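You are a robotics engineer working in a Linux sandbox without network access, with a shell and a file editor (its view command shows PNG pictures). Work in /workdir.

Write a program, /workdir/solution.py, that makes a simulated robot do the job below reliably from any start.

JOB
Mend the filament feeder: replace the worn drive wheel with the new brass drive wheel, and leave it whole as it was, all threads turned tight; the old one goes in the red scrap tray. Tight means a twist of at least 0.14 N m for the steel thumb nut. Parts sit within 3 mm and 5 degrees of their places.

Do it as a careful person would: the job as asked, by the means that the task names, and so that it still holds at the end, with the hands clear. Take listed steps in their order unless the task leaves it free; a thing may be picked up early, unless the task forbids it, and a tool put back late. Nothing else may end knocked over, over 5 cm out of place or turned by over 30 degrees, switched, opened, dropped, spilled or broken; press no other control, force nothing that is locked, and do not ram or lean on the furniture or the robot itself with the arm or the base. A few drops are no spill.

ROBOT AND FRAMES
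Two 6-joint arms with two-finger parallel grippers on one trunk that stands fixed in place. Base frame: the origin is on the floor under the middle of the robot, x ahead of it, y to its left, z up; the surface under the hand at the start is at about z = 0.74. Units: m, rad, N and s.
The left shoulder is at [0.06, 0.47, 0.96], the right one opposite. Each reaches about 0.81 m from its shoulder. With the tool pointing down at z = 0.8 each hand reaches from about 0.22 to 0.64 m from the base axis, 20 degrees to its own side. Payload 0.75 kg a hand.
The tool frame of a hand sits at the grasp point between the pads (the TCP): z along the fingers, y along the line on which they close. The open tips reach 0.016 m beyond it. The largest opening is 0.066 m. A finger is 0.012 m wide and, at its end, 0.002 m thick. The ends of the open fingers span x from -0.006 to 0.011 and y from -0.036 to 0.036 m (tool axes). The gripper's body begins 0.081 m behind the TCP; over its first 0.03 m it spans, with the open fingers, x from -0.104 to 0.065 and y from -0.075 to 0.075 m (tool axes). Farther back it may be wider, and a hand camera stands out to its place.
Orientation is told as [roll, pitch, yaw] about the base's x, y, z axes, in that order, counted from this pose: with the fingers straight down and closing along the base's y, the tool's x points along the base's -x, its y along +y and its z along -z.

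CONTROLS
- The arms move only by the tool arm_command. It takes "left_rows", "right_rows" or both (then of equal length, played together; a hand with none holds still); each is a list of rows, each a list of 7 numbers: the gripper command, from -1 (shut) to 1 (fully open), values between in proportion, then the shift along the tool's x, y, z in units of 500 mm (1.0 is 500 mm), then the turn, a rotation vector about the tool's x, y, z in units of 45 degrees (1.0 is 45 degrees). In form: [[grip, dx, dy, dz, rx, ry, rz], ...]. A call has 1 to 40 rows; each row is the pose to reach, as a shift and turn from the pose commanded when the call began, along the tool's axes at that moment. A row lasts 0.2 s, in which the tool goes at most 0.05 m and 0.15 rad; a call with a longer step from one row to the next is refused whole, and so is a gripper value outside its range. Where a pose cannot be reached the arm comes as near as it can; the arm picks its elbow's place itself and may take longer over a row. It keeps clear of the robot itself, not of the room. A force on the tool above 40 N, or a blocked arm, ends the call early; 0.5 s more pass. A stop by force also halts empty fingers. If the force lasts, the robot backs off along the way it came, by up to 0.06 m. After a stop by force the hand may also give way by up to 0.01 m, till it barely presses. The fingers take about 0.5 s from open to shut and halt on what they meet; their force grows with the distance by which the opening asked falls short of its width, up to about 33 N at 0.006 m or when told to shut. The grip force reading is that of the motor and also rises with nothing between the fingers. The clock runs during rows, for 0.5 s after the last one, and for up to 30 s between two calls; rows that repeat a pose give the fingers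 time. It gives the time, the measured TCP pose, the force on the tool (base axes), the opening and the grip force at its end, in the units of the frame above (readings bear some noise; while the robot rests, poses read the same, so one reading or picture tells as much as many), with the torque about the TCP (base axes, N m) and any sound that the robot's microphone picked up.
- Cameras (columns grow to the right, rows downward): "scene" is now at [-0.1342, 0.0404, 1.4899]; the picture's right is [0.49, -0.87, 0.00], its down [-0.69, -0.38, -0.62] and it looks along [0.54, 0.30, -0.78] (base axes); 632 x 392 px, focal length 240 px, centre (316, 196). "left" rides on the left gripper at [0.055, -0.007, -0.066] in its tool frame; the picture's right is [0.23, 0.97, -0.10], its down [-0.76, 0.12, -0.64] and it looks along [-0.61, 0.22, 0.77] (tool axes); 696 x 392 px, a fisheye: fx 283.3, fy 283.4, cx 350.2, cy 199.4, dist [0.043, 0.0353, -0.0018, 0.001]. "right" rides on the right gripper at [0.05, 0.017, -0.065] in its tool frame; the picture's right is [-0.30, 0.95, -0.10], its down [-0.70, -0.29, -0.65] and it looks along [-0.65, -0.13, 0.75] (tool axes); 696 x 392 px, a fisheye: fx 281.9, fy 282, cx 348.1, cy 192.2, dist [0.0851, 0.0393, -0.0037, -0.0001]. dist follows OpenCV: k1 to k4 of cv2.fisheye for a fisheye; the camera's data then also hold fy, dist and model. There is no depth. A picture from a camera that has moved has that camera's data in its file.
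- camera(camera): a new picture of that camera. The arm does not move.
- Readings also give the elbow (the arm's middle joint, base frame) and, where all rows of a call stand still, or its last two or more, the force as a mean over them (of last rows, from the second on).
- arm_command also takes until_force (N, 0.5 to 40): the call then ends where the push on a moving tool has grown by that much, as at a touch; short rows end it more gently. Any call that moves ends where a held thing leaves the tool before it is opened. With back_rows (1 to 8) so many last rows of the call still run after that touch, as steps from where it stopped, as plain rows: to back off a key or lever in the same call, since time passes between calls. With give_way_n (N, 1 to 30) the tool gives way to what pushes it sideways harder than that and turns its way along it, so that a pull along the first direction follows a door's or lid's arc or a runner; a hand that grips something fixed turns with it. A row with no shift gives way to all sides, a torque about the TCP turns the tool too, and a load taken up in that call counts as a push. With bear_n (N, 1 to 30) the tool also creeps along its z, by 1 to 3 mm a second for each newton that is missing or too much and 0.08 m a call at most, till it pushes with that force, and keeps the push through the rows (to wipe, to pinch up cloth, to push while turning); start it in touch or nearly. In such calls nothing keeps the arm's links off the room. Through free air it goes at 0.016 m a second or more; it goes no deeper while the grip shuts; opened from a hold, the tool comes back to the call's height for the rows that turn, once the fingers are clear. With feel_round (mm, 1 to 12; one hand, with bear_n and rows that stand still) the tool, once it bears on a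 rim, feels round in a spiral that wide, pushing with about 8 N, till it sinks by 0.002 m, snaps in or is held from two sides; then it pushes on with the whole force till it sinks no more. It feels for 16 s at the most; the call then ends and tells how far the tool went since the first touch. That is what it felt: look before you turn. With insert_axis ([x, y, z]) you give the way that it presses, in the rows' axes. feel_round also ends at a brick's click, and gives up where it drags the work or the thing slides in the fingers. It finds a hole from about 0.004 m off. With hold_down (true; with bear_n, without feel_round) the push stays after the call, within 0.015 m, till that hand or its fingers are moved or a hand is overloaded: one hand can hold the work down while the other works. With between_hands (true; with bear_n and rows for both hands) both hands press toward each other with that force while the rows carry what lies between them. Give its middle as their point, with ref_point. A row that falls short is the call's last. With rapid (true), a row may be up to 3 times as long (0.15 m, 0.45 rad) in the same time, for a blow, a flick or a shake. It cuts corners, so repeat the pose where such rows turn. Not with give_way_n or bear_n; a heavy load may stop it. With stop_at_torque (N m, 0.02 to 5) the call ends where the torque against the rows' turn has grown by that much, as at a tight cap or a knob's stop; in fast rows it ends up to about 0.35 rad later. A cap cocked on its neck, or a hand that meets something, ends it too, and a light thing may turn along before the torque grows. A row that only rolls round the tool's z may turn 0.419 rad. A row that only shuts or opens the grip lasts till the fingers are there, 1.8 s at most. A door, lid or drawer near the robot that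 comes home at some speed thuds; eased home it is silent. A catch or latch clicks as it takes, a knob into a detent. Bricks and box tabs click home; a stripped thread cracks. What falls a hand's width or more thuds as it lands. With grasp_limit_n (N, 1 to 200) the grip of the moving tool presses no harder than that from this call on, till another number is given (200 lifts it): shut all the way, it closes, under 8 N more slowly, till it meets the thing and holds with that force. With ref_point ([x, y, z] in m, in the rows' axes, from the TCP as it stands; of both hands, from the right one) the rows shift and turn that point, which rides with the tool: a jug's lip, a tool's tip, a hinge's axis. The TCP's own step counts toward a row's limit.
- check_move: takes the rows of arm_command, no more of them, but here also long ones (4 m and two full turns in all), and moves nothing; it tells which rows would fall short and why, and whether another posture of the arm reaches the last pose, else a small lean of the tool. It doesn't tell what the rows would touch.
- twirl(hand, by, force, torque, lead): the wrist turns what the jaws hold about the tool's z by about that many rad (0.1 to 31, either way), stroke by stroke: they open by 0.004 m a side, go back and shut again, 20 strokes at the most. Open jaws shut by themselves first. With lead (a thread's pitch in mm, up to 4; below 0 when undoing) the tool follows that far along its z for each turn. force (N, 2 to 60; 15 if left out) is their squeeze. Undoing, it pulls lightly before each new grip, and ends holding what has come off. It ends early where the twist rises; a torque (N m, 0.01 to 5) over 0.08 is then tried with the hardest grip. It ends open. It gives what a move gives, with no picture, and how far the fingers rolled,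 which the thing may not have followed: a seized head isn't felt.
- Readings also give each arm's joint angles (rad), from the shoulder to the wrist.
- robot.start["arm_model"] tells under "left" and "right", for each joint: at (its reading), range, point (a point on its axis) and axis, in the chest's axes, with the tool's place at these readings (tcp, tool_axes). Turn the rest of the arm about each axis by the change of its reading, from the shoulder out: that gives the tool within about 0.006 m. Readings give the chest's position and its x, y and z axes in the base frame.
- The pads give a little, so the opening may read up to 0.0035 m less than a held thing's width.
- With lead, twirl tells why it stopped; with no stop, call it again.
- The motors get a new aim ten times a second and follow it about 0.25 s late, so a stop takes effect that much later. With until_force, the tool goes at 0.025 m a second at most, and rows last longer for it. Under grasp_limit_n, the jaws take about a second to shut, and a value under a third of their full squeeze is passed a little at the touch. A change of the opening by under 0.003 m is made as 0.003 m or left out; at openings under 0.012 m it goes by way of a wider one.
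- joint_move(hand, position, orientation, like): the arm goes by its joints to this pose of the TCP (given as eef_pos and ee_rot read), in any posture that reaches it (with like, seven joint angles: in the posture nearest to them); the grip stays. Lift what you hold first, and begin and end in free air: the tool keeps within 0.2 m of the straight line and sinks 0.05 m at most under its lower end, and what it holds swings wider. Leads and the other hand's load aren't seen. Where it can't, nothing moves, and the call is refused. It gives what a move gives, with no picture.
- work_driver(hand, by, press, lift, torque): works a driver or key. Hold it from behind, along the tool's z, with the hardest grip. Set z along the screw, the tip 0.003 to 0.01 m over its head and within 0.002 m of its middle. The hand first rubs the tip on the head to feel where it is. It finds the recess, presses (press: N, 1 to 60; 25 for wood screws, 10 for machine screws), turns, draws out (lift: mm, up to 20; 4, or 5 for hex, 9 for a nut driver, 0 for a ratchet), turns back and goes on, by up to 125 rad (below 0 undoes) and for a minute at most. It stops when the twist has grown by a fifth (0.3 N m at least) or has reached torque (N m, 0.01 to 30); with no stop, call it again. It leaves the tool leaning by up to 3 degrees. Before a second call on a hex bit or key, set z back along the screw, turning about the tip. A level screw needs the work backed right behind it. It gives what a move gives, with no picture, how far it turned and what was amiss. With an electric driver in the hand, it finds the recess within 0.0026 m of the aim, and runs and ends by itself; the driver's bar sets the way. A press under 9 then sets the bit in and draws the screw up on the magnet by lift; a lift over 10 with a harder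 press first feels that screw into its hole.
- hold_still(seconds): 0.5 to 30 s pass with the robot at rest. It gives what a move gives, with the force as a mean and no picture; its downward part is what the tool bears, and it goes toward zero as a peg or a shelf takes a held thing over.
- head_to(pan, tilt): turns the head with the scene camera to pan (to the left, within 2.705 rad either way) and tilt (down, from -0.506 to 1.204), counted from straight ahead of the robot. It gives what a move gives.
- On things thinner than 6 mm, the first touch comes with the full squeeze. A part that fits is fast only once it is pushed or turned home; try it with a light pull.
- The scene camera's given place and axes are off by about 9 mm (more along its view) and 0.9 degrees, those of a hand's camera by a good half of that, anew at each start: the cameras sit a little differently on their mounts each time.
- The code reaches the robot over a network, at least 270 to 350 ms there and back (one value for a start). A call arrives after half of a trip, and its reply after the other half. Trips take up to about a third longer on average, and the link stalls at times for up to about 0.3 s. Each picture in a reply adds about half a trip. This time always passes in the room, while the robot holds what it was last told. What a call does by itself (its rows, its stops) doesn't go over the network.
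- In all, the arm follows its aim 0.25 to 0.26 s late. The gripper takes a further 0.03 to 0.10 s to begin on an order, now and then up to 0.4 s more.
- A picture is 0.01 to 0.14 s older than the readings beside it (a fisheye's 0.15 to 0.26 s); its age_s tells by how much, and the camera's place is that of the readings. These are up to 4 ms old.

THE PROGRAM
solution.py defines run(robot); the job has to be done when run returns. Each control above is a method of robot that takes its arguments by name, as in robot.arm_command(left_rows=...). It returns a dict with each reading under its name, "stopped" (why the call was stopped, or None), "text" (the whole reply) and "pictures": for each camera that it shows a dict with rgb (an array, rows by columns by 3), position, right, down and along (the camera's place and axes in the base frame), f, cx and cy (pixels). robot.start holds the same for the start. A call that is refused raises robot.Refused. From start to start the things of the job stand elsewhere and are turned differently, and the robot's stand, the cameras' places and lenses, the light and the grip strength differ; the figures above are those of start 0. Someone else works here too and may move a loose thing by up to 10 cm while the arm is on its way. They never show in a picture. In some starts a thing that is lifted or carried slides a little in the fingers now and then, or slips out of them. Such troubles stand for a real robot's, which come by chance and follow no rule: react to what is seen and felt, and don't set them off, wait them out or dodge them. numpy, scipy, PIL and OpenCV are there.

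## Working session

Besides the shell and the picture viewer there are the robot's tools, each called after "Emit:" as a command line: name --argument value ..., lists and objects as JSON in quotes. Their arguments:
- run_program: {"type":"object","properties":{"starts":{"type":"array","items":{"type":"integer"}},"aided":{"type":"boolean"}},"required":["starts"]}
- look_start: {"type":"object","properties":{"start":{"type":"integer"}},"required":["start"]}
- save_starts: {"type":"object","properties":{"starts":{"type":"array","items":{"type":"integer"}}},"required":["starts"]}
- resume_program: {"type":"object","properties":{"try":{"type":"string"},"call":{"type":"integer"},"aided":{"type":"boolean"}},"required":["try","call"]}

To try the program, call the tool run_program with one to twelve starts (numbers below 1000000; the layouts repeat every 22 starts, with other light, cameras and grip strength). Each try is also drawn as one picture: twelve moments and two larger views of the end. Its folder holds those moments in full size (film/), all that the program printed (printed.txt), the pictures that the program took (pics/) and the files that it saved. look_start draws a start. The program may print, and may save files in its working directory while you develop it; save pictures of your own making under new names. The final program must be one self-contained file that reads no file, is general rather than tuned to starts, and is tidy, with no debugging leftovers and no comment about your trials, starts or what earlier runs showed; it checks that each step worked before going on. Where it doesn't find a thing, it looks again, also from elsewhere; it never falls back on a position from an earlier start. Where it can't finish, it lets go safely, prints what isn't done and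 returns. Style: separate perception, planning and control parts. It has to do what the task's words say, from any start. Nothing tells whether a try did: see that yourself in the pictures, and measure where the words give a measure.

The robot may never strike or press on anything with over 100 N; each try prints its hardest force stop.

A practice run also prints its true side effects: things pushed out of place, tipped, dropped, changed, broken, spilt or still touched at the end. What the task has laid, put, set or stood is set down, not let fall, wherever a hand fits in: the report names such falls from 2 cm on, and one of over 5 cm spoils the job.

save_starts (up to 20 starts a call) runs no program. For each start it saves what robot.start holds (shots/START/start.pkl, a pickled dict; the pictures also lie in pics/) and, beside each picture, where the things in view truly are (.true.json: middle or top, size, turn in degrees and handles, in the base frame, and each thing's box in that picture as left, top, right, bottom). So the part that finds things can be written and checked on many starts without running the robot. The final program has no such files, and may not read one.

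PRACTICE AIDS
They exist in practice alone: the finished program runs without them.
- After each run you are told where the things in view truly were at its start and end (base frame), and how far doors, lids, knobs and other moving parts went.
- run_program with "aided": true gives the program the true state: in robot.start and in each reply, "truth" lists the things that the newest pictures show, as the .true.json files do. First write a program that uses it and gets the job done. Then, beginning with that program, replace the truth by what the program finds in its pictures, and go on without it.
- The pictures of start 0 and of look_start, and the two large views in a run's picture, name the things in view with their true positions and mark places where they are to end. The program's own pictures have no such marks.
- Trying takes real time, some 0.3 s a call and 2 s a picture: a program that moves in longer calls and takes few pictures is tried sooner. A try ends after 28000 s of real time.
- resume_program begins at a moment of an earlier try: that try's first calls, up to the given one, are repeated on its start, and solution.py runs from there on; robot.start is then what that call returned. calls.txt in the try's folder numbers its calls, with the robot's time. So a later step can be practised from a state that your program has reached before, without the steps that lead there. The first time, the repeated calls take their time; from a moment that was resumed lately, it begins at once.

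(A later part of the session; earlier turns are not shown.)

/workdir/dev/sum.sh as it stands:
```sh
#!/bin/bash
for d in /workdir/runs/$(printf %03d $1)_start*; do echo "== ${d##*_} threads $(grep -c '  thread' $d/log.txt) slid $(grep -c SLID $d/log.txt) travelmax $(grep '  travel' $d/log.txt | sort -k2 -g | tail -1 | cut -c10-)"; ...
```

```bash
cd /workdir && cat src/80_job.py
```

```text
# ======================================================================================
# The job.
# ======================================================================================

class Job:
    ATTEMPTS = 8
    GAZES = ((0.08, 0.9), (0.5, 0.85), (-0.35, 0.85))
    NEAR_VIEWS = ((0.0, 30, 175), (0.0, 0, 80), (1.8, 0, 80), (-1.8, 0, 80), (-0.8, 120, 80), (0.8, 110, 80))
    FAR_VIEWS = ((0.0, 220, 110), (-0.45, 190, 110), (0.0, 130, 110))

    def __init__(self, robot):
        self.robot, self.bench = robot, Bench()
        self.hands = [Hand(robot, side, self.bench) for side in ("left", "right")]
        self.active = self.fitter = self.gaze = self.trouble = None
        self.head_error = np.eye(4)

    def overview(self, gaze=GAZES[0], screens=()):
        if gaze != self.gaze:
            self.robot.head_to(pan=gaze[0], tilt=gaze[1])
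            self.gaze = gaze
        reply = self.robot.camera(camera="scene")
        view = View(reply["pictures"]["scene"], None, self.bench.table)
        looked(self, reply, None)  #dev
        return View(reply["pictures"]["scene"], view.pose @ self.head_error, self.bench.table, screens)

    def look_around(self, find):
        """Turns the head until something is found. Gives the last view, and what was found or None."""
        self.use(None)
        for gaze in self.GAZES:
            view = self.overview(gaze)
            found = find(view)
            if found is not None:
                break
        return view, found

    def use(self, hand):
        """Gives the table over to one hand, or to none; the other waits at home."""
        if self.active not in (None, hand):
            self.active.travel(self.active.home)
        self.active = hand
        if hand and hand.side not in self.bench.site.sightings:
            self.calibrate(hand)
        return hand

    def calibrate(self, hand):
        """Shows the feeder to a hand from several sides. The first hand to do so also measures it."""
        site, first = self.bench.site, hand is self.fitter.hand
        views = self.NEAR_VIEWS if first else self.FAR_VIEWS
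        for turn, back, height in views:
            target = transform(site.pose, site.scale * Site.PIVOT)
            tool = viewpoint(hand.arm, target, heading_of(target - hand.arm.shoulder) + turn, back, height)
            if tool is None or min(hand.room(hand.arm.gap).at(tool)) < 8:
                log('  skipped view', turn, back, height, tool is None)  #dev
                continue
            hand.travel(tool)
            view, guesses = hand.look(), [site.pose]
            if first and hand.side not in site.sightings:
                guesses.append(turned(site.pose, np.pi * UP, target))
            fits = [hand.fit_feeder(view, guess, 10.0, 0.06, reach) for guess in guesses for reach in (50, 12)]
            fits = [hand.fit_feeder(view, fit.placed, 10.0, 0.06, 8) for fit in fits]
            log('  view', [(round(f.support, 2), f.count) for f in fits])  #dev
            fit = max(fits, key=lambda fit: fit.support)
            if fit.support > 0.6 and fit.count > 40:
                site.add(fit, hand.arm, hand.mount, fixed=not first)
        if len(site.sightings.get(hand.side, ())) < len(views) / 2:
            site.sightings.pop(hand.side, None)
            raise Mishap(f"the {hand.side} hand's camera did not make out the feeder")

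    def survey(self):
        """Finds the feeder, the leaflet, the tray and the free room on the table."""
        bench = self.bench
        leaflet_view, bench.leaflet = self.look_around(find_leaflet)
        view, rough = self.look_around(lambda view: find_feeder(view, bench.scale))
        if rough is None:
            raise Mishap("the feeder is not to be seen")
        bench.site, bench.tray = Site(rough), find_tray(view)
        self.fitter = Fitter(min(self.hands, key=lambda hand: level_distance(hand.arm.shoulder, rough[:3, 3])))
        self.use(self.fitter.hand)
        view.table = leaflet_view.table = bench.table
        better = find_feeder(view, bench.scale)
        seen, true = (transform(inverse(view.pose) @ pose, 100 * UP)
                      for pose in (rough if better is None else better, bench.site.pose))
        self.head_error = self.head_error @ pose_of(axes=rotation(turn_between(seen, true)))
        view.pose, leaflet_view.pose = view.told_pose @ self.head_error, leaflet_view.told_pose @ self.head_error
        bench.leaflet = find_leaflet(leaflet_view) or bench.leaflet
        bench.tray, bench.room = find_tray(view), free_room(view)

    def look_at(self, point, part, height):
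        """A view of a point from above, and the hand that took it; the fitter's hand goes first."""
        for hand in sorted(self.hands, key=lambda hand: max(level_distance(hand.arm.shoulder, point), 570)
                           - 40 * (hand is self.fitter.hand)):
            if hand.vantage(point, height) is not None:
                self.use(hand).arm.grip(WIDEST)
                tool = hand.vantage(point, height)
                if tool is not None:
                    hand.travel(tool)
                    return hand, hand.look(part)
        return None, None

    def wide_views(self, part):
        """Views in which a lost part may show, the likeliest first."""
        bench, feeder = self.bench, self.bench.site.pose[:3, 3]
        if part.pose is not None:
            yield self.look_at(np.r_[part.pose[:2, 3], bench.table], part, 190)[1]
        self.use(None)
        yield self.overview(self.GAZES[0], bench.things(part))
        for heading in HEADINGS[::4]:
            yield self.look_at(feeder + 95 * direction(heading), part, 130)[1]
        for gaze in self.GAZES[1:]:
            self.use(None)
            yield self.overview(gaze, bench.things(part))
        for point in sorted(Grid(feeder[:2], (120, 480), 240).points(bench.table).reshape(-1, 3),
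                            key=lambda point: level_distance(point, feeder)):
            yield self.look_at(point, part, 190)[1]

    def search(self, part):
        """Looks for a lost part, and takes a close look at whatever might be it."""
        last = (self.bench.site.pose if part.pose is None else part.pose)[:3, 3]
        if part.pose is not None and level_distance(last, self.bench.seat_of(part)[:3, 3]) < 12:
            if self.use(self.fitter.hand) and self.fitter.inspect(part):
                return
        tried = []
        for view in filter(None, self.wide_views(part)):
            points = [place[:3, 3] for place in spot_parts(view, part.kind, self.bench.scale)]
            points = [point for point in points if all(level_distance(point, other) > 15 for other in tried)]
            log('  maybe', np.round(points).tolist())  #dev
            for point in sorted(points, key=lambda point: level_distance(point, last) + 3 * point[2])[:3]:
                tried.append(point)
                hand, close = self.look_at(point, part, 70)
                if hand and hand.spot(part, close, point):
                    return
        raise Mishap(f"the {part.kind.name} is nowhere to be seen")

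    def rests_for(self, part, tilt, hand, holds):
        """Poses on free spots from which a hand can take a part again in one of the holds."""
        for spot in self.bench.free_spots(part):
            if 300 < level_distance(spot, hand.arm.shoulder) < 550:
                pose = pose_of(spot) @ part.kind.resting(tilt, self.bench.scale)
                grasp = hand.grasp_at(part, pose, holds, spin_freely=True)
                if grasp:
                    yield grasp.tool @ grasp.hold

    def empty_hand(self):
        """Sets down what the working hand holds."""
        hand = self.active
        if hand and hand.held:
            hand.park(self.rests_for(hand.held, hand.held.tilt, hand, [hand.hold]))

    def handiest(self, part, pose, lift=Hand.HOVER):
        """The hand that gets at a part in a pose most easily, and its grasp."""
        for holds in (None, awkward_holds(part.kind, self.bench.scale, tilt_of(pose))):
            options = [(hand, hand.grasp_at(part, pose, holds, lift)) for hand in self.hands]
            options = [(hand, grasp) for hand, grasp in options if grasp]
            if options:
                return min(options, key=lambda option: option[1].cost + 3 * (option[0] is not self.fitter.hand))
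        raise Mishap(f"no hand gets at the place of the {part.kind.name}")

    def fetch(self, part, hand, wanted, lift):
        """Gets a part into a hand about as the grasp wanted at its goal has it. Gives the grasp to leave it there.

        A part that the hand cannot take that way is first moved to a free spot, by either hand. One that
        has fallen over is tipped up: taken with the hand leaning one way and set down with it leaning the other.
        """
        goal = wanted.tool @ wanted.hold
        for _ in range(16):
            if part.place == "lost":
                self.search(part)
            if part.place == "feeder":
                raise Mishap(f"the {part.kind.name} has fallen onto its pin")
            grasp = hand.held is part and hand.grasp_at(part, goal, [hand.hold], lift)
            if grasp and grasp.cost < wanted.cost + 6:
                return grasp
            tilt = part.tilt
            lean = min(max(PITCHES), tilt / 2) if abs(tilt - tilt_of(goal)) > 0.3 else 0.0
            holds = holds_for(part.kind, self.bench.scale, tilt, [-lean]) if lean else [wanted.hold]
            log('  fetch', part.place, 'tilt %.2f lean %.2f' % (tilt, lean))  #dev
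            if part.place == "hand":
                self.active.park(self.rests_for(part, tilt, hand, holds))
                continue
            grasp = hand.grasp_at(part, part.pose, holds)
            if grasp is None:
                helper, grasp = self.handiest(part, part.pose)
                self.use(helper).pick(part, grasp)
            elif self.use(hand).pick(part, grasp) and lean:
                hand.park(self.rests_for(part, tilt - 2 * lean, hand, [hand.hold]))
        raise Mishap(f"the {part.kind.name} could not be taken the right way")

    def remove(self, part):
        if part.place == "lost":
            self.search(part)
        if part.place == "feeder":
            self.use(self.fitter.hand)
            if part.kind is NUT:
                self.fitter.unscrew(part)
            else:
                self.fitter.take_off(part)

    def lay_aside(self, part):
        """Takes a part off the feeder and sets it down on the table."""
        self.remove(part)
        if part.place == "loose" and part.pose[2, 3] > self.bench.table + 40:
            helper, grasp = self.handiest(part, part.pose)
            if not self.use(helper).pick(part, grasp):
                raise Mishap(f"the {part.kind.name} still lies on the feeder")
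        self.empty_hand()

    def scrap(self, part):
        """Takes a part off the feeder and sets it down in the tray."""
        bench = self.bench
        self.remove(part)
        bench.tray = bench.tray or self.look_around(find_tray)[1]
        if bench.tray is None:
            raise Mishap("the scrap tray is not to be seen")
        if part.place == "loose" and bench.tray.holds(part.pose[:3, 3]):
            if not part.fell or not any(hand.grasp_at(part, part.pose) for hand in self.hands):
                return
        goal = raised(bench.tray.pose, Tray.FLOOR) @ part.kind.resting(part.tilt, bench.scale)
        hand, grasp = self.handiest(part, goal, 45)
        grasp = self.fetch(part, hand, grasp, 45)
        hand.travel(raised(grasp.tool, 45))
        view = hand.look(part)
        hand.see_hold(view)
        self.check_tray(view, goal)
        hand.set_down(grasp.tool @ grasp.hold)
        view = hand.look(part)
        if not hand.spot(part, view, goal[:3, 3]) or not bench.tray.holds(part.pose[:3, 3]):
            bench.tray = None
            raise Mishap(f"the {part.kind.name} is not to be seen in the tray")
        self.check_tray(view, goal)

    def check_tray(self, view, goal):
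        if not is_red_around(view, np.r_[goal[:2, 3], self.bench.table + Tray.FLOOR]):
            self.bench.tray = None
            raise Mishap("the scrap tray is no longer where it stood")

    def install(self, part):
        """Puts a part on its pin, makes it fast and checks that it sits down on its seat."""
        fitter = self.fitter
        if part.place == "lost":
            self.search(part)
        if part.place != "feeder":
            fitter.arm.heard = ""
            self.fetch(part, fitter.hand, fitter.grasp_for(part), fitter.headroom(part))
            if not fitter.put_on(part):
                self.empty_hand()
                raise Mishap(f"the {part.kind.name} does not go onto its pin")
        if part.kind is NUT:
            fitter.screw_down(part)
        if part.kind is KNOB:
            fitter.press_home(part)
        fitter.hover_over(part)
        if part.rise > 3.0:
            self.remove(part)
            raise Mishap(f"the {part.kind.name} did not sit down on its seat")
        part.rise = 0.0

    def recover(self):
        """After a mishap, brings the working hand back into free air."""
        hand = self.active
        if hand is None:
            return
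        if hand.held and hand.arm.gap < 4:
            hand.held.pose = pose_of(np.r_[(hand.arm.pose @ hand.hold)[:2, 3], self.bench.table])
            hand.held.place, hand.held.fell, hand.held = "lost", True, None
        hand.arm.relax()
        if not hand.held:
            hand.arm.grip(min(WIDEST, max(hand.arm.opening, hand.arm.gap + 12)))
        rise = self.bench.table + self.bench.scale * PIN_TOP + 45 - hand.arm.pose[2, 3]
        if rise > 0:
            hand.arm.slide(raised(hand.arm.pose, min(rise, 70)), 6.0, free=True)

    def attempt(self, step, *parts):
        """Does a step, and after a mishap takes it up again from what is then seen. Tells whether it got done."""
        for _ in range(self.ATTEMPTS):
            try:
                log('STEP', step.__name__, [p.kind.name for p in parts], 'call', CALLS[0])  #dev
                step(*parts)
                return True
            except Mishap as mishap:
                log('MISHAP', mishap, 'call', CALLS[0])  #dev
                self.trouble = mishap
                with suppress(Mishap):
                    self.recover()
        return False

    def get_ready(self):
        for hand in self.hands:
            hand.arm.jump(hand.arm.joints_for(hand.home))
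            hand.see_fingers()

    def stand_clear(self):
        self.empty_hand()
        self.use(None)

    def steps(self):
        bench = self.bench
        steps = [("get the hands ready", self.get_ready), ("find the feeder", self.survey),
                 ("find the brass drive wheel", self.search, bench.new)]
        steps += [(f"take off the {part.kind.name}", self.lay_aside, part)
                  for part in (bench.knob, *bench.nuts, bench.cover, bench.gear)]
        steps += [("put the worn drive wheel in the scrap tray", self.scrap, bench.worn)]
        return steps + [(f"fit the {part.kind.name}", self.install, part)
                        for part in (bench.new, bench.gear, bench.cover, *bench.nuts, bench.knob)]

    def run(self):
        steps = self.steps()
        while steps and self.attempt(*steps[0][1:]):
            steps.pop(0)
        if steps:
            print(f"Stopped because {self.trouble}. Not done: {'; '.join(step[0] for step in steps)}.")
        else:
            print("The feeder is whole again with the brass drive wheel, and the worn one is in the scrap tray.")
        self.attempt(self.stand_clear)


def run(robot):
    Job(robot).run()
```

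Emit:
run_program --starts '[1,17,6,13,5,0,2,4,8,12,7,9]' --aided true

```text
start 1: the program ran to its end; ended at 1616 s after 767 calls; force stops 0; side effects: none; picture: runs/029_start1/film.png
truly, at the start (base frame, m): feeder cover middle [0.502, 0.141, 0.828], turned -88.0 degrees; steel thumb nut middle [0.501, 0.187, 0.839], turned -10.0 degrees; steel thumb nut middle [0.504, 0.095, 0.84], turned -89.0 degrees; red hand wheel middle [0.502, 0.141, 0.84], turned -88.0 degrees; scrap top [0.573, -0.032, 0.739], turned 72.0 degrees; red scrap tray middle [0.573, -0.032, 0.747], turned 72.0 degrees
truly, at the end (base frame, m): feeder cover middle [0.502, 0.14, 0.828], turned -88.0 degrees; steel thumb nut middle [0.501, 0.187, 0.839], turned 144.0 degrees; steel thumb nut middle [0.504, 0.095, 0.839], turned -131.0 degrees; red hand wheel middle [0.41, 0.12, 0.741], turned 179.0 degrees; scrap top [0.573, -0.032, 0.739], turned 72.0 degrees
Stopped because the fingers did not close on the thumb nut. Not done: fit the thumb nut; fit the red hand wheel.

start 17: the program ran to its end; ended at 1966 s after 927 calls; force stops 0; side effects: none; picture: runs/029_start17/film.png
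truly, at the start (base frame, m): brass drive wheel middle [0.387, 0.054, 0.742], turned -7.0 degrees; feeder cover middle [0.525, 0.139, 0.822], turned -91.0 degrees; steel thumb nut middle [0.526, 0.184, 0.832], turned -91.0 degrees; steel thumb nut middle [0.524, 0.095, 0.832], turned -91.0 degrees; red hand wheel middle [0.525, 0.139, 0.833], turned -91.0 degrees; worn drive wheel middle [0.525, 0.139, 0.792], turned -91.0 degrees; scrap top [0.466, -0.153, 0.736], turned 78.0 degrees; red scrap tray middle [0.466, -0.153, 0.745], turned 78.0 degrees; leaflet middle [0.724, 0.064, 0.873], turned -90.0 degrees
truly, at the end (base frame, m): feeder cover middle [0.526, 0.139, 0.822], turned -92.0 degrees; steel thumb nut middle [0.526, 0.184, 0.832], turned -108.0 degrees; steel thumb nut middle [0.524, 0.095, 0.832], turned -128.0 degrees; red hand wheel middle [0.418, 0.152, 0.738], turned -120.0 degrees; worn drive wheel middle [0.471, -0.149, 0.746], turned -120.0 degrees; scrap top [0.466, -0.153, 0.736], turned 78.0 degrees; red scrap tray middle [0.466, -0.153, 0.745], turned 78.0 degrees
Stopped because the fingers did not close on the thumb nut. Not done: fit the thumb nut; fit the red hand wheel.

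start 6: the program ran to its end; ended at 1804 s after 823 calls; force stops 0; side effects: none; picture: runs/029_start6/film.png
truly, at the start (base frame, m): brass drive wheel middle [0.435, 0.005, 0.743], turned -95.0 degrees; white gear middle [0.496, 0.095, 0.811], turned -85.0 degrees; feeder cover middle [0.496, 0.095, 0.823], turned -85.0 degrees; steel thumb nut middle [0.492, 0.139, 0.834], turned 127.0 degrees; steel thumb nut middle [0.501, 0.05, 0.833], turned -85.0 degrees; red hand wheel middle [0.496, 0.095, 0.834], turned -85.0 degrees; worn drive wheel middle [0.496, 0.095, 0.793], turned -85.0 degrees; scrap top [0.409, -0.256, 0.736], turned 69.0 degrees; red scrap tray middle [0.409, -0.256, 0.745], turned 69.0 degrees
truly, at the end (base frame, m): brass drive wheel middle [0.496, 0.095, 0.793], turned -150.0 degrees; white gear middle [0.497, 0.095, 0.811], turned -69.0 degrees; feeder cover middle [0.496, 0.095, 0.823], turned -85.0 degrees; steel thumb nut middle [0.492, 0.139, 0.833], turned 132.0 degrees; steel thumb nut middle [0.501, 0.05, 0.833], turned -49.0 degrees; red hand wheel middle [0.44, 0.275, 0.739], turned -75.0 degrees; worn drive wheel middle [0.429, -0.271, 0.747], turned -108.0 degrees; scrap top [0.41, -0.259, 0.736], turned 69.0 degrees; red scrap tray middle [0.41, -0.259, 0.745], turned 69.0 degrees
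Stopped because the fingers did not close on the thumb nut. Not done: fit the thumb nut; fit the red hand wheel.

start 13: the program ran to its end; ended at 1481 s after 738 calls; force stops 0; side effects: none; picture: runs/029_start13/film.png
truly, at the start (base frame, m): brass drive wheel middle [0.46, -0.108, 0.744], turned 159.0 degrees; feeder cover middle [0.531, 0.185, 0.825], turned -88.0 degrees; steel thumb nut middle [0.529, 0.23, 0.836], turned 24.0 degrees; steel thumb nut middle [0.532, 0.14, 0.836], turned -52.0 degrees; red hand wheel middle [0.531, 0.185, 0.836], turned -88.0 degrees; scrap top [0.591, -0.066, 0.738], turned 142.0 degrees; leaflet middle [0.708, 0.278, 0.867], turned -97.0 degrees; red scrap tray middle [0.591, -0.066, 0.747], turned 142.0 degrees
truly, at the end (base frame, m): feeder cover middle [0.53, 0.185, 0.825], turned -88.0 degrees; steel thumb nut middle [0.529, 0.23, 0.835], turned 149.0 degrees; steel thumb nut middle [0.532, 0.14, 0.835], turned -3.0 degrees; red hand wheel middle [0.531, 0.185, 0.836], turned -88.0 degrees; scrap top [0.591, -0.066, 0.738], turned 142.0 degrees; leaflet middle [0.708, 0.278, 0.867], turned -97.0 degrees
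The feeder is whole again with the brass drive wheel, and the worn one is in the scrap tray.

start 5: the program ran to its end; ended at 692 s after 316 calls; force stops 32, the hardest at 51 N; side effects: ff base is still touched; picture: runs/029_start5/film.png
truly, at the start (base frame, m): brass drive wheel middle [0.609, 0.045, 0.754], turned 58.0 degrees; white gear middle [0.569, 0.221, 0.826], turned -84.0 degrees; feeder cover middle [0.569, 0.221, 0.839], turned -84.0 degrees; steel thumb nut middle [0.565, 0.268, 0.85], turned 52.0 degrees; steel thumb nut middle [0.574, 0.173, 0.851], turned -35.0 degrees; red hand wheel middle [0.569, 0.221, 0.851], turned -84.0 degrees; worn drive wheel middle [0.569, 0.221, 0.807], turned -84.0 degrees; scrap top [0.426, 0.185, 0.747], turned -51.0 degrees; red scrap tray middle [0.426, 0.185, 0.755], turned -51.0 degrees
truly, at the end (base frame, m): brass drive wheel middle [0.609, 0.045, 0.754], turned 58.0 degrees; white gear middle [0.444, 0.455, 0.751], turned -17.0 degrees; feeder cover middle [0.363, 0.038, 0.747], turned -60.0 degrees; steel thumb nut middle [0.444, 0.375, 0.75], turned -115.0 degrees; red hand wheel middle [0.508, 0.405, 0.75], turned -75.0 degrees; worn drive wheel middle [0.569, 0.221, 0.807], turned -83.0 degrees; scrap top [0.426, 0.185, 0.747], turned -51.0 degrees; red scrap tray middle [0.426, 0.185, 0.755], turned -51.0 degrees; leaflet middle [0.849, 0.182, 0.874], turned -83.0 degrees
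Stopped because a move was stopped (stopped in row 4 (left hand): the force on the tool passed its limit at 50 N (the readings are from after the stop); the commanded pose is now the measured one). Not done: put the worn drive wheel in the scrap tray; fit the brass drive wheel; fit the white gear; fit the cover; fit the thumb nut; fit the thumb nut; fit the red hand wheel.

start 0: the program ran to its end; ended at 1111 s after 548 calls; force stops 0; side effects: none; picture: runs/029_start0/film.png
truly, at the start (base frame, m): brass drive wheel middle [0.405, 0.305, 0.751], turned -143.0 degrees; white gear middle [0.479, 0.228, 0.824], turned -83.0 degrees; feeder cover middle [0.479, 0.228, 0.837], turned -83.0 degrees; steel thumb nut middle [0.474, 0.275, 0.848], turned 58.0 degrees; steel thumb nut middle [0.485, 0.18, 0.849], turned 144.0 degrees; red hand wheel middle [0.479, 0.228, 0.849], turned -83.0 degrees; worn drive wheel middle [0.479, 0.228, 0.805], turned -83.0 degrees; scrap top [0.434, 0.068, 0.744], turned -68.0 degrees; red scrap tray middle [0.434, 0.068, 0.752], turned -68.0 degrees; leaflet middle [0.658, 0.133, 0.871], turned -88.0 degrees
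truly, at the end (base frame, m): feeder cover middle [0.48, 0.228, 0.837], turned -83.0 degrees; steel thumb nut middle [0.474, 0.275, 0.848], turned 176.0 degrees; steel thumb nut middle [0.485, 0.18, 0.848], turned -59.0 degrees; red hand wheel middle [0.479, 0.228, 0.849], turned -82.0 degrees; worn drive wheel middle [0.441, 0.068, 0.755], turned -69.0 degrees; scrap top [0.434, 0.068, 0.744], turned -68.0 degrees
The feeder is whole again with the brass drive wheel, and the worn one is in the scrap tray.

start 2: the program ran to its end; ended at 1290 s after 591 calls; force stops 0; side effects: none; picture: runs/029_start2/film.png
truly, at the start (base frame, m): brass drive wheel middle [0.32, -0.109, 0.752], turned 174.0 degrees; white gear middle [0.491, 0.149, 0.823], turned -86.0 degrees; feeder cover middle [0.491, 0.149, 0.836], turned -86.0 degrees; steel thumb nut middle [0.488, 0.195, 0.846], turned -86.0 degrees; steel thumb nut middle [0.494, 0.102, 0.847], turned 133.0 degrees; red hand wheel middle [0.491, 0.149, 0.847], turned -86.0 degrees; worn drive wheel middle [0.491, 0.149, 0.804], turned -86.0 degrees; scrap top [0.39, -0.012, 0.745], turned -102.0 degrees; red scrap tray middle [0.39, -0.012, 0.754], turned -102.0 degrees; leaflet middle [0.709, 0.243, 0.864], turned -87.0 degrees
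truly, at the end (base frame, m): feeder cover middle [0.491, 0.149, 0.836], turned -86.0 degrees; steel thumb nut middle [0.488, 0.195, 0.846], turned 16.0 degrees; steel thumb nut middle [0.494, 0.102, 0.846], turned -143.0 degrees; red hand wheel middle [0.491, 0.149, 0.847], turned -87.0 degrees; worn drive wheel middle [0.394, -0.007, 0.756], turned -45.0 degrees; scrap top [0.39, -0.012, 0.745], turned -102.0 degrees; red scrap tray middle [0.39, -0.012, 0.754], turned -102.0 degrees
The feeder is whole again with the brass drive wheel, and the worn one is in the scrap tray.

start 4: the program ran to its end; ended at 1599 s after 625 calls; force stops 0; side effects: ff nut1 is still touched; picture: runs/029_start4/film.png
truly, at the start (base frame, m): brass drive wheel middle [0.349, 0.005, 0.744], turned -87.0 degrees; feeder cover middle [0.489, 0.171, 0.829], turned -86.0 degrees; steel thumb nut middle [0.486, 0.218, 0.84], turned -86.0 degrees; steel thumb nut middle [0.492, 0.123, 0.84], turned 60.0 degrees; red hand wheel middle [0.489, 0.171, 0.841], turned -86.0 degrees; scrap top [0.49, -0.04, 0.737], turned -101.0 degrees; red scrap tray middle [0.49, -0.04, 0.746], turned -101.0 degrees; leaflet middle [0.674, 0.253, 0.862], turned -82.0 degrees
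truly, at the end (base frame, m): brass drive wheel middle [0.489, 0.17, 0.797], turned -113.0 degrees; white gear middle [0.489, 0.17, 0.816], turned -87.0 degrees; feeder cover middle [0.489, 0.17, 0.829], turned -86.0 degrees; steel thumb nut middle [0.391, 0.148, 0.877], turned 77.0 degrees; worn drive wheel middle [0.491, -0.034, 0.748], turned -70.0 degrees; scrap top [0.49, -0.039, 0.737], turned -101.0 degrees; red scrap tray middle [0.49, -0.039, 0.746], turned -101.0 degrees; leaflet middle [0.674, 0.253, 0.862], turned -82.0 degrees
Stopped because there is no free place for the thumb nut. Not done: fit the thumb nut; fit the red hand wheel.

start 8: the program ran to its end; ended at 1266 s after 619 calls; force stops 0; side effects: none; picture: runs/029_start8/film.png
truly, at the start (base frame, m): brass drive wheel middle [0.341, 0.086, 0.756], turned 87.0 degrees; feeder cover middle [0.508, 0.199, 0.839], turned -85.0 degrees; steel thumb nut middle [0.504, 0.245, 0.849], turned -85.0 degrees; steel thumb nut middle [0.511, 0.153, 0.85], turned 79.0 degrees; red hand wheel middle [0.508, 0.199, 0.85], turned -85.0 degrees; scrap top [0.428, 0.047, 0.749], turned 63.0 degrees; red scrap tray middle [0.428, 0.047, 0.757], turned 63.0 degrees; leaflet middle [0.673, 0.185, 0.871], turned -77.0 degrees
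truly, at the end (base frame, m): feeder cover middle [0.508, 0.198, 0.839], turned -86.0 degrees; steel thumb nut middle [0.504, 0.245, 0.849], turned -171.0 degrees; steel thumb nut middle [0.511, 0.153, 0.849], turned -41.0 degrees; red hand wheel middle [0.508, 0.199, 0.85], turned -85.0 degrees; worn drive wheel middle [0.435, 0.047, 0.76], turned -54.0 degrees; scrap top [0.429, 0.047, 0.749], turned 63.0 degrees
The feeder is whole again with the brass drive wheel, and the worn one is in the scrap tray.

start 12: the program ran to its end; ended at 1601 s after 759 calls; force stops 0; side effects: none; picture: runs/029_start12/film.png
truly, at the start (base frame, m): brass drive wheel middle [0.363, -0.044, 0.747], turned 66.0 degrees; feeder cover middle [0.497, 0.141, 0.831], turned -84.0 degrees; steel thumb nut middle [0.492, 0.187, 0.842], turned -168.0 degrees; steel thumb nut middle [0.501, 0.094, 0.842], turned -84.0 degrees; red hand wheel middle [0.497, 0.141, 0.843], turned -84.0 degrees; scrap top [0.533, -0.039, 0.741], turned 23.0 degrees; leaflet middle [0.711, 0.21, 0.859], turned -90.0 degrees; red scrap tray middle [0.533, -0.039, 0.749], turned 23.0 degrees
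truly, at the end (base frame, m): brass drive wheel middle [0.497, 0.141, 0.8], turned 43.0 degrees; white gear middle [0.497, 0.14, 0.818], turned -84.0 degrees; feeder cover middle [0.497, 0.141, 0.831], turned -84.0 degrees; steel thumb nut middle [0.492, 0.187, 0.842], turned -49.0 degrees; steel thumb nut middle [0.501, 0.094, 0.842], turned -178.0 degrees; red hand wheel middle [0.413, 0.104, 0.743], turned 180.0 degrees; worn drive wheel middle [0.536, -0.04, 0.751], turned -97.0 degrees; scrap top [0.533, -0.039, 0.741], turned 23.0 degrees
Stopped because the fingers did not close on the thumb nut. Not done: fit the thumb nut; fit the red hand wheel.

start 7: the program ran to its end; ended at 1627 s after 775 calls; force stops 0; side effects: none; picture: runs/029_start7/film.png
truly, at the start (base frame, m): brass drive wheel middle [0.541, -0.205, 0.76], turned 65.0 degrees; feeder cover middle [0.486, 0.078, 0.841], turned -83.0 degrees; steel thumb nut middle [0.481, 0.123, 0.853], turned 47.0 degrees; steel thumb nut middle [0.492, 0.033, 0.853], turned 83.0 degrees; red hand wheel middle [0.486, 0.078, 0.853], turned -83.0 degrees; scrap top [0.381, -0.047, 0.754], turned 46.0 degrees; red scrap tray middle [0.381, -0.047, 0.762], turned 46.0 degrees; leaflet middle [0.65, 0.085, 0.881], turned -83.0 degrees
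truly, at the end (base frame, m): feeder cover middle [0.486, 0.078, 0.841], turned -84.0 degrees; steel thumb nut middle [0.481, 0.123, 0.852], turned -144.0 degrees; steel thumb nut middle [0.492, 0.033, 0.852], turned -134.0 degrees; red hand wheel middle [0.486, 0.078, 0.853], turned -82.0 degrees; worn drive wheel middle [0.38, -0.049, 0.764], turned -90.0 degrees; scrap top [0.381, -0.047, 0.754], turned 46.0 degrees; red scrap tray middle [0.381, -0.047, 0.762], turned 46.0 degrees
The feeder is whole again with the brass drive wheel, and the worn one is in the scrap tray.

start 9: the program ran to its end; ended at 1636 s after 774 calls; force stops 0; side effects: none; picture: runs/029_start9/film.png
truly, at the start (base frame, m): brass drive wheel middle [0.43, 0.181, 0.744], turned -87.0 degrees; feeder cover middle [0.516, 0.094, 0.825], turned -89.0 degrees; steel thumb nut middle [0.515, 0.139, 0.835], turned -89.0 degrees; steel thumb nut middle [0.517, 0.049, 0.836], turned 89.0 degrees; red hand wheel middle [0.516, 0.094, 0.836], turned -89.0 degrees; scrap top [0.477, -0.214, 0.738], turned 51.0 degrees; red scrap tray middle [0.477, -0.214, 0.746], turned 51.0 degrees; leaflet middle [0.716, 0.051, 0.861], turned -100.0 degrees
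truly, at the end (base frame, m): brass drive wheel middle [0.516, 0.094, 0.795], turned -102.0 degrees; white gear middle [0.516, 0.094, 0.813], turned -102.0 degrees; feeder cover middle [0.516, 0.094, 0.825], turned -89.0 degrees; steel thumb nut middle [0.517, 0.049, 0.835], turned -68.0 degrees; red hand wheel middle [0.43, 0.087, 0.741], turned -44.0 degrees; worn drive wheel middle [0.482, -0.211, 0.748], turned -143.0 degrees; scrap top [0.477, -0.214, 0.738], turned 51.0 degrees; red scrap tray middle [0.477, -0.214, 0.746], turned 51.0 degrees
Stopped because the fingers did not close on the thumb nut. Not done: fit the thumb nut; fit the thumb nut; fit the red hand wheel.
```

```bash
cd /workdir && cat src/75_fitter.py && dev/sum.sh 29 | uniq -c | cut -c1-150
```

```text
# ======================================================================================
# Control: work on the feeder.
# ======================================================================================

class Fitter:
    """Takes parts off the feeder's pins and fits them on again with one hand."""

    NUT_TRAVEL, RISE_PER_RADIAN = 5.0, 0.8 / (2 * np.pi)
    TIGHT, WRIST_FRICTION = 0.14, 0.05

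    def __init__(self, hand):
        self.hand, self.arm, self.bench = hand, hand.arm, hand.bench

    def pin_length(self, part):
        """How far a part has to rise from its seat to be off its pin."""
        return self.bench.scale * (PIN_TOP - part.seat[2])

    def headroom(self, part):
        return self.pin_length(part) + 14

    def grasp_for(self, part, holds=None):
        grasp = self.hand.grasp_at(part, self.bench.seat_of(part), holds, self.headroom(part))
        if grasp is None:
            raise Mishap(f"the seat of the {part.kind.name} cannot be reached")
        return grasp

    def inspect(self, part):
        """Brings the open fingers over a part's seat and measures how high it stands on its pin.

        Gives the grasp at the seat, or None if the part is not on its pin.
        """
        grasp, solids = self.grasp_for(part), self.bench.solids_of(part)
        self.hand.open_for(part)
        for extra in (0, 20):
            self.hand.travel(raised(grasp.tool, self.headroom(part) + extra))
            view = self.hand.look(part)
            tool = self.hand.see_feeder(view) @ inverse(self.bench.site.pose) @ grasp.tool
            seat = tool @ grasp.hold
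            fit = max((view.fit(solids, raised(seat, rise), (0.4, 0.4, 3.0), 0.01, 8) for rise in (0, 5, 10)),
                      key=lambda fit: view.evidence(solids, fit))
            log('  on seat', part.kind.name, pose_gap(seat, fit.placed)[:3], 'sup %.2f n %d e %.2f' % (fit.support, fit.count, view.evidence(solids, fit)), 'lean %.2f roll %.2f' % (angle_between(grasp.tool[:3, 2], -UP), self.arm.roll))  #dev
            if view.evidence(solids, fit) > 1.0:
                part.place, part.rise = "feeder", max(0.0, fit.placed[2, 3] - seat[2, 3])
                return Grasp(tool, grasp.hold, grasp.cost)
        return None

    def hover_over(self, part):
        grasp = self.inspect(part)
        if grasp is None:
            part.place, part.pose = "lost", self.bench.seat_of(part)
            raise Mishap(f"the {part.kind.name} is not on its pin")
        return grasp

    def draw(self, part, pull):
        """Draws the gripped part off its pin, with no more than about so many newtons. Tells whether it came."""
        arm, start = self.arm, self.arm.pose
        for height in range(8, 8 + int(pull), 5):
            arm.slide(raised(start, height), 50.0)
            log('  pull', height, '%.1f' % (arm.pose[2, 3] - start[2, 3]), arm.force, 'gap %.1f' % arm.gap)  #dev
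            if arm.pose[2, 3] > start[2, 3] + 3.0 or -arm.force[2] > pull:
                break
        if arm.pose[2, 3] <= start[2, 3] + 3.0 or not self.hand.feels(part):
            arm.slide(start, 5.0)
            return False
        self.hand.held, part.place, part.pose = part, "hand", None
        arm.slide(raised(start, self.headroom(part) - part.rise), 4.0, free=True)
        self.hand.check_held()
        return True

    def take_off(self, part):
        grasp = self.hover_over(part)
        self.hand.close_on(part, raised(grasp.tool, part.rise * (part.rise > 2)), grasp.hold)
        if not self.draw(part, 30.0):
            raise Mishap(f"the {part.kind.name} does not come off")

    def put_on(self, part):
        """Threads the held part onto its pin, lowers it as far as it goes and lets go. Tells whether it went on."""
        arm, hand, length = self.arm, self.hand, self.pin_length(part)
        for miss in ((0, 0), (0, 0), (0, 0), (1.3, 0), (-1.3, 0), (0, 1.3), (0, -1.3), (2.6, 0), (-2.6, 0)):
            grasp = self.grasp_for(part, [hand.hold])
            hand.travel(raised(grasp.tool, length + 12))
            view = hand.look(part)
            hand.see_hold(view)
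            if angle_between(hand.hold[:3, 2], grasp.hold[:3, 2]) > 0.08:
                continue
            seat = hand.see_feeder(view) @ inverse(self.bench.site.pose) @ grasp.tool @ grasp.hold
            tool = seat @ inverse(hand.hold) @ pose_of((*miss, 0))
            arm.settle(raised(tool, length + 6), 0.5, 2.0, 0.1 if part.kind.is_round else 0.008, hand.hold[:3, 3], 6)
            arm.slide(raised(tool, length - 9), 2.0)
            hand.check_held()
            log('  thread', miss, pose_gap(raised(seat, length), arm.pose @ hand.hold)[:3], arm.force, 'lean %.2f slack %.0f' % (angle_between(tool[:3, 2], -UP), arm.slack(tool)))  #dev
            if arm.pose[2, 3] < tool[2, 3] + length - 2.3:
                break
            arm.slide(raised(tool, length + 12), 4.0, free=True)
        else:
            return False
        part.place, part.rise, hand.held = "feeder", self.NUT_TRAVEL * (part.kind is NUT), None
        arm.slide(raised(tool, part.rise - 4), 4.0)
        log('  seated', pose_gap(seat, arm.pose @ hand.hold)[:3], arm.force)  #dev
        hand.let_go(part, self.headroom(part))
        return True

    def press_home(self, part):
        """Presses on a part with the shut fingertips, harder and harder, until it snaps onto its pin."""
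        arm, grasp = self.arm, self.hover_over(part)
        top = transform(grasp.tool @ grasp.hold, self.bench.scale * part.kind.height * UP)
        tool = shifted(grasp.tool, top - transform(grasp.tool, (3, 0, FINGERTIP)))
        arm.settle(raised(tool, 12), 1.2, 3.0, 0.1)
        arm.grip(0.0)
        arm.slide(tool, 3.0)
        for _ in range(24):
            log('  press', pose_gap(tool, arm.pose)[:3], arm.force, arm.heard)  #dev
            if "snap" in arm.heard or arm.force[2] > 34:
                break
            arm.push(-3 * UP)
        arm.slide(raised(tool, 14), 5.0, free=True)
        if "snap" not in arm.heard:
            raise Mishap(f"the {part.kind.name} did not snap home")

    def straddle(self, nut):
        """Brings the open fingers down around a nut. Gives the swing that turns it."""
        arm, grasp = self.arm, self.hover_over(nut)
        middle = transform(grasp.tool @ grasp.hold, self.bench.scale * 9.5 * UP)
        swing = best_swing(arm, self.hand.room(arm.opening, nut), middle)
        if swing is None:
            raise Mishap("there is no way to turn a nut")
        self.hand.travel(swing.at(0.0, 22))
        arm.slide(swing.at(0.0, nut.rise), 5.0, free=True)
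        log('  straddle pitch %.2f' % swing.pitch, 'slack %.0f' % arm.slack(swing.at(swing.span)))  #dev
        return swing

    def sweep(self, swing, start, angle, **options):
        """Swings the hand from a pose about a nut. Tells whether it got all the way."""
        if not swing.pitch:
            return self.arm.send(rolls(self.arm.aim, -angle), **options)
        steps = np.linspace(0, angle, int(abs(angle) / 0.11) + 2)[1:]
        return self.arm.follow([turned(start, step * UP, swing.middle) for step in steps], **options)

    def regrip(self, nut, swing, angle):
        """Opens the fingers, swings them to an angle and shuts them on the nut again."""
        arm, now = self.arm, wrapped(heading_of(self.arm.pose[:3, 1]) - np.pi / 2 - swing.heading)
        self.hand.open_for(nut)
        self.sweep(swing, swing.at(now, nut.rise), angle - now)
        log('  back', pose_gap(swing.at(angle, nut.rise), arm.pose)[:3], arm.force)  #dev
        arm.settle(swing.at(angle, nut.rise), 1.2, 2.0, 0.15, Swing.GRIP)
        seat = swing.middle - self.bench.scale * 9.5 * UP
        self.hand.shut_on(nut, pose_of(seat + nut.rise * UP, rotation((swing.heading + angle) * UP)))

    def unscrew(self, nut):
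        """Runs a nut up its stud, stroke by stroke, and keeps hold of it once a light pull brings it off."""
        swing, travel = self.straddle(nut), self.bench.scale * self.NUT_TRAVEL
        step = 2 * swing.span * self.RISE_PER_RADIAN
        for _ in range(int(1.5 * travel / step)):
            self.regrip(nut, swing, -swing.span)
            self.sweep(swing, self.arm.pose, 2 * swing.span)
            log('  stroke', '%.1f' % nut.rise, pose_gap(swing.at(swing.span, nut.rise), self.arm.pose)[:3], self.arm.force, self.arm.torque)  #dev
            nut.rise = min(nut.rise + step, travel)
            if nut.rise < travel - 1.8:
                self.arm.relax()
            elif self.draw(nut, 5.0):
                return
        raise Mishap("a nut does not come off")

    def screw_down(self, nut):
        """Runs a nut down its stud, stroke by stroke, until it is tight."""
        arm, swing = self.arm, self.straddle(nut)
        step = 2 * swing.span * self.RISE_PER_RADIAN
        for _ in range(int((nut.rise + 3) / step)):
            self.regrip(nut, swing, swing.span)
            arm.slide(raised(arm.pose, -1.5), 3.0)
            if self.sweep(swing, raised(arm.pose, -1.0), -min(2 * swing.span, 5.0), stop_at_torque=0.12):
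                log('  stroke', '%.1f' % nut.rise, pose_gap(swing.at(-swing.span, nut.rise), arm.pose)[:3], arm.force, arm.torque)  #dev
                nut.rise = max(nut.rise - step, 0.0)
            elif self.tighten(nut, swing):
                self.hand.let_go(nut, 22)
                return
            arm.relax()
        raise Mishap("a nut did not get tight")

    def tighten(self, nut, swing):
        """Twists a nut that has stopped, each time with a fresh grip. Tells whether it bore well over the twist asked."""
        best = 0.0
        for angle, margin in ((0.2, 1.6), (0.6, 1.5), (-0.2, 1.4), (0.4, 1.25)):
            self.regrip(nut, swing, angle)
            best = max(best, self.twist())
            log('  tighten %.2f' % best, 'gap %.1f' % self.arm.gap)  #dev
            if best > margin * self.TIGHT:
                return True
            self.arm.relax()
        return False

    def twist(self):
        """Turns on by small steps, till twice the twist asked for or till the pads slip. Gives the twist reached."""
        arm, twists, best = self.arm, [0.0], 0.0
        while len(twists) < 12 and best < 2 * self.TIGHT and twists[-1] > best - 0.1:
            arm.send([turned(arm.aim, -0.03 * UP, transform(arm.aim, Swing.GRIP))] * 3)
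            twists.append(arm.torque[2] - self.WRIST_FRICTION)
            best = max(best, np.mean(twists[-2:]))
            log('  twist', arm.torque, '%.3f' % arm.roll, arm.force)  #dev
        return best
      1 == start0 threads 8 slid 1 travelmax 3.3
      1     install['cover']call  row 6 the held thing left the tool call 247
      1 == start1 threads 6 slid 0 travelmax 7.9
      1     install['thumbnut']  the fingers did not close on the thumb nut call 610
      1     install['thumbnut']  row 3 the held thing left the tool call 633
      1     install['thumbnut']  row 1 the held thing left the tool call 662
      1     install['thumbnut']  the fingers did not close on the thumb nut call 682
      1     install['thumbnut']  the fingers did not close on the thumb nut call 702
      1     install['thumbnut']  the fingers did not close on the thumb nut call 722
      1     install['thumbnut']  the fingers did not close on the thumb nut call 742
      1     install['thumbnut']  the fingers did not close on the thumb nut call 762
      1 == start12 threads 9 slid 0 travelmax 6.2
      1     install['thumbnut']  the fingers did not close on the thumb nut call 614
      1     install['thumbnut']  the fingers did not close on the thumb nut call 634
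      1     install['thumbnut']  the fingers did not close on the thumb nut call 654
      1     install['thumbnut']  the fingers did not close on the thumb nut call 674
      1     install['thumbnut']  the fingers did not close on the thumb nut call 694
      1     install['thumbnut']  the fingers did not close on the thumb nut call 714
      1     install['thumbnut']  the fingers did not close on the thumb nut call 734
      1     install['thumbnut']  the fingers did not close on the thumb nut call 754
      1 == start13 threads 6 slid 0 travelmax 6.8
      1     install['thumbnut']  row 3 the held thing left the tool call 547
      1     install['thumbnut']  the fingers did not close on the thumb nut call 569
      1     install['thumbnut']  the fingers did not close on the thumb nut call 590
      1     install['thumbnut']  the fingers did not close on the thumb nut call 610
      1     install['thumbnut']  the fingers did not close on the thumb nut call 632
      1     install['thumbnut']  the fingers did not close on the thumb nut call 652
      1     install['thumbnut']  the fingers did not close on the thumb nut call 672
      1 == start17 threads 7 slid 0 travelmax 5.4
      1     install['thumbnut']  the fingers did not close on the thumb nut call 532
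      1     install['thumbnut']  the fingers did not close on the thumb nut call 782
      1     install['thumbnut']  the fingers did not close on the thumb nut call 802
      1     install['thumbnut']  the fingers did not close on the thumb nut call 822
      1     install['thumbnut']  the fingers did not close on the thumb nut call 842
      1     install['thumbnut']  the fingers did not close on the thumb nut call 862
      1     install['thumbnut']  the fingers did not close on the thumb nut call 882
      1     install['thumbnut']  the fingers did not close on the thumb nut call 902
      1     install['thumbnut']  the fingers did not close on the thumb nut call 922
      1 == start2 threads 6 slid 1 travelmax 6.7
      1 == start4 threads 6 slid 0 travelmax 6.1
      1     scrap['worndrive  something is in the way of the worn drive wheel call 210
      1     install['thumbnut']  the fingers did not close on the thumb nut call 422
      1     install['thumbnut']  row 6 the held thing left the tool call 464
      1     install['thumbnut']  there is no free place for the thumb nut call 597
      1     install['thumbnut']  there is no free place for the thumb nut call 599
      1     install['thumbnut']  there is no free place for the thumb nut call 601
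      1     install['thumbnut']  there is no free place for the thumb nut call 602
      1     install['thumbnut']  there is no free place for the thumb nut call 603
      1     install['thumbnut']  there is no free place for the thumb nut call 605
      1     install['thumbnut']  there is no free place for the thumb nut call 607
      1     stand_clear[]call  there is no free place for the thumb nut call 609
      1     stand_clear[]call  there is no free place for the thumb nut call 611
      1     stand_clear[]call  there is no free place for the thumb nut call 613
      1     stand_clear[]call  there is no free place for the thumb nut call 615
      1     stand_clear[]call  there is no free place for the thumb nut call 617
      1     stand_clear[]call  there is no free place for the thumb nut call 619
      1     stand_clear[]call  there is no free place for the thumb nut call 621
      1     stand_clear[]call  there is no free place for the thumb nut call 623
      1 == start5 threads 0 slid 0 travelmax 4.8
      1     scrap['worndrive  row 15 the force on the tool passed its limit at 45 N (the readings are from after the stop) call 254
      1     scrap['worndrive  row 5 the force on the tool passed its limit at 50 N (the readings are from after the stop) call 258
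      1     scrap['worndrive  row 4 the force on the tool passed its limit at 51 N (the readings are from after the stop) call 262
      1     scrap['worndrive  row 6 the force on the tool passed its limit at 44 N (the readings are from after the stop) call 266
      1     scrap['worndrive  row 6 the force on the tool passed its limit at 41 N (the readings are from after the stop) call 270
      1     scrap['worndrive  row 6 the force on the tool passed its limit at 43 N (the readings are from after the stop) call 274
      1     scrap['worndrive  row 4 the force on the tool passed its limit at 51 N (the readings are from after the stop) call 278
      1     scrap['worndrive  row 4 the force on the tool passed its limit at 50 N (the readings are from after the stop) call 282
      1     stand_clear[]call  row 4 the force on the tool passed its limit at 40 N (the readings are from after the stop) call 286
      1     stand_clear[]call  row 4 the force on the tool passed its limit at 40 N (the readings are from after the stop) call 290
      1     stand_clear[]call  row 4 the force on the tool passed its limit at 40 N (the readings are from after the stop) call 294
      1     stand_clear[]call  row 4 the force on the tool passed its limit at 40 N (the readings are from after the stop) call 298
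      1     stand_clear[]call  row 4 the force on the tool passed its limit at 40 N (the readings are from after the stop) call 302
      1     stand_clear[]call  row 4 the force on the tool passed its limit at 40 N (the readings are from after the stop) call 306
      1     stand_clear[]call  row 4 the force on the tool passed its limit at 40 N (the readings are from after the stop) call 310
      1     stand_clear[]call  row 4 the force on the tool passed its limit at 40 N (the readings are from after the stop) call 314
      1 == start6 threads 8 slid 3 travelmax 5.9
      1     lay_aside['thumbnut']  row 21 the held thing left the tool call 212
      1     install['thumbnut']  the fingers did not close on the thumb nut call 675
      1     install['thumbnut']  the fingers did not close on the thumb nut call 695
      1     install['thumbnut']  the fingers did not close on the thumb nut call 715
      1     install['thumbnut']  the fingers did not close on the thumb nut call 737
      1     install['thumbnut']  the fingers did not close on the thumb nut call 758
      1     install['thumbnut']  the fingers did not close on the thumb nut call 778
      1     install['thumbnut']  the fingers did not close on the thumb nut call 798
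      1     install['thumbnut']  the fingers did not close on the thumb nut call 818
      1 == start7 threads 10 slid 2 travelmax 5.7
      1     install['brassdrive  row 6 the held thing left the tool call 301
      1     install['thumbnut']  the fingers did not close on the thumb nut call 473
      1     install['thumbnut']  the fingers did not close on the thumb nut call 493
      1     install['thumbnut']  the fingers did not close on the thumb nut call 513
      1 == start8 threads 10 slid 0 travelmax 4.6
      1     install['thumbnut']  row 1 the held thing left the tool call 381
      1     install['thumbnut']  the fingers did not close on the thumb nut call 527
      1     install['thumbnut']  the fingers did not close on the thumb nut call 547
      1 == start9 threads 6 slid 0 travelmax 5.7
      1     install['thumbnut']  the fingers did not close on the thumb nut call 605
      1     install['thumbnut']  the fingers did not close on the thumb nut call 626
      1     install['thumbnut']  the fingers did not close on the thumb nut call 650
      1     install['thumbnut']  row 2 the held thing left the tool call 681
      1     install['thumbnut']  the fingers did not close on the thumb nut call 702
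      1     install['thumbnut']  the fingers did not close on the thumb nut call 723
      1     install['thumbnut']  the fingers did not close on the thumb nut call 749
      1     install['thumbnut']  the fingers did not close on the thumb nut call 769
```

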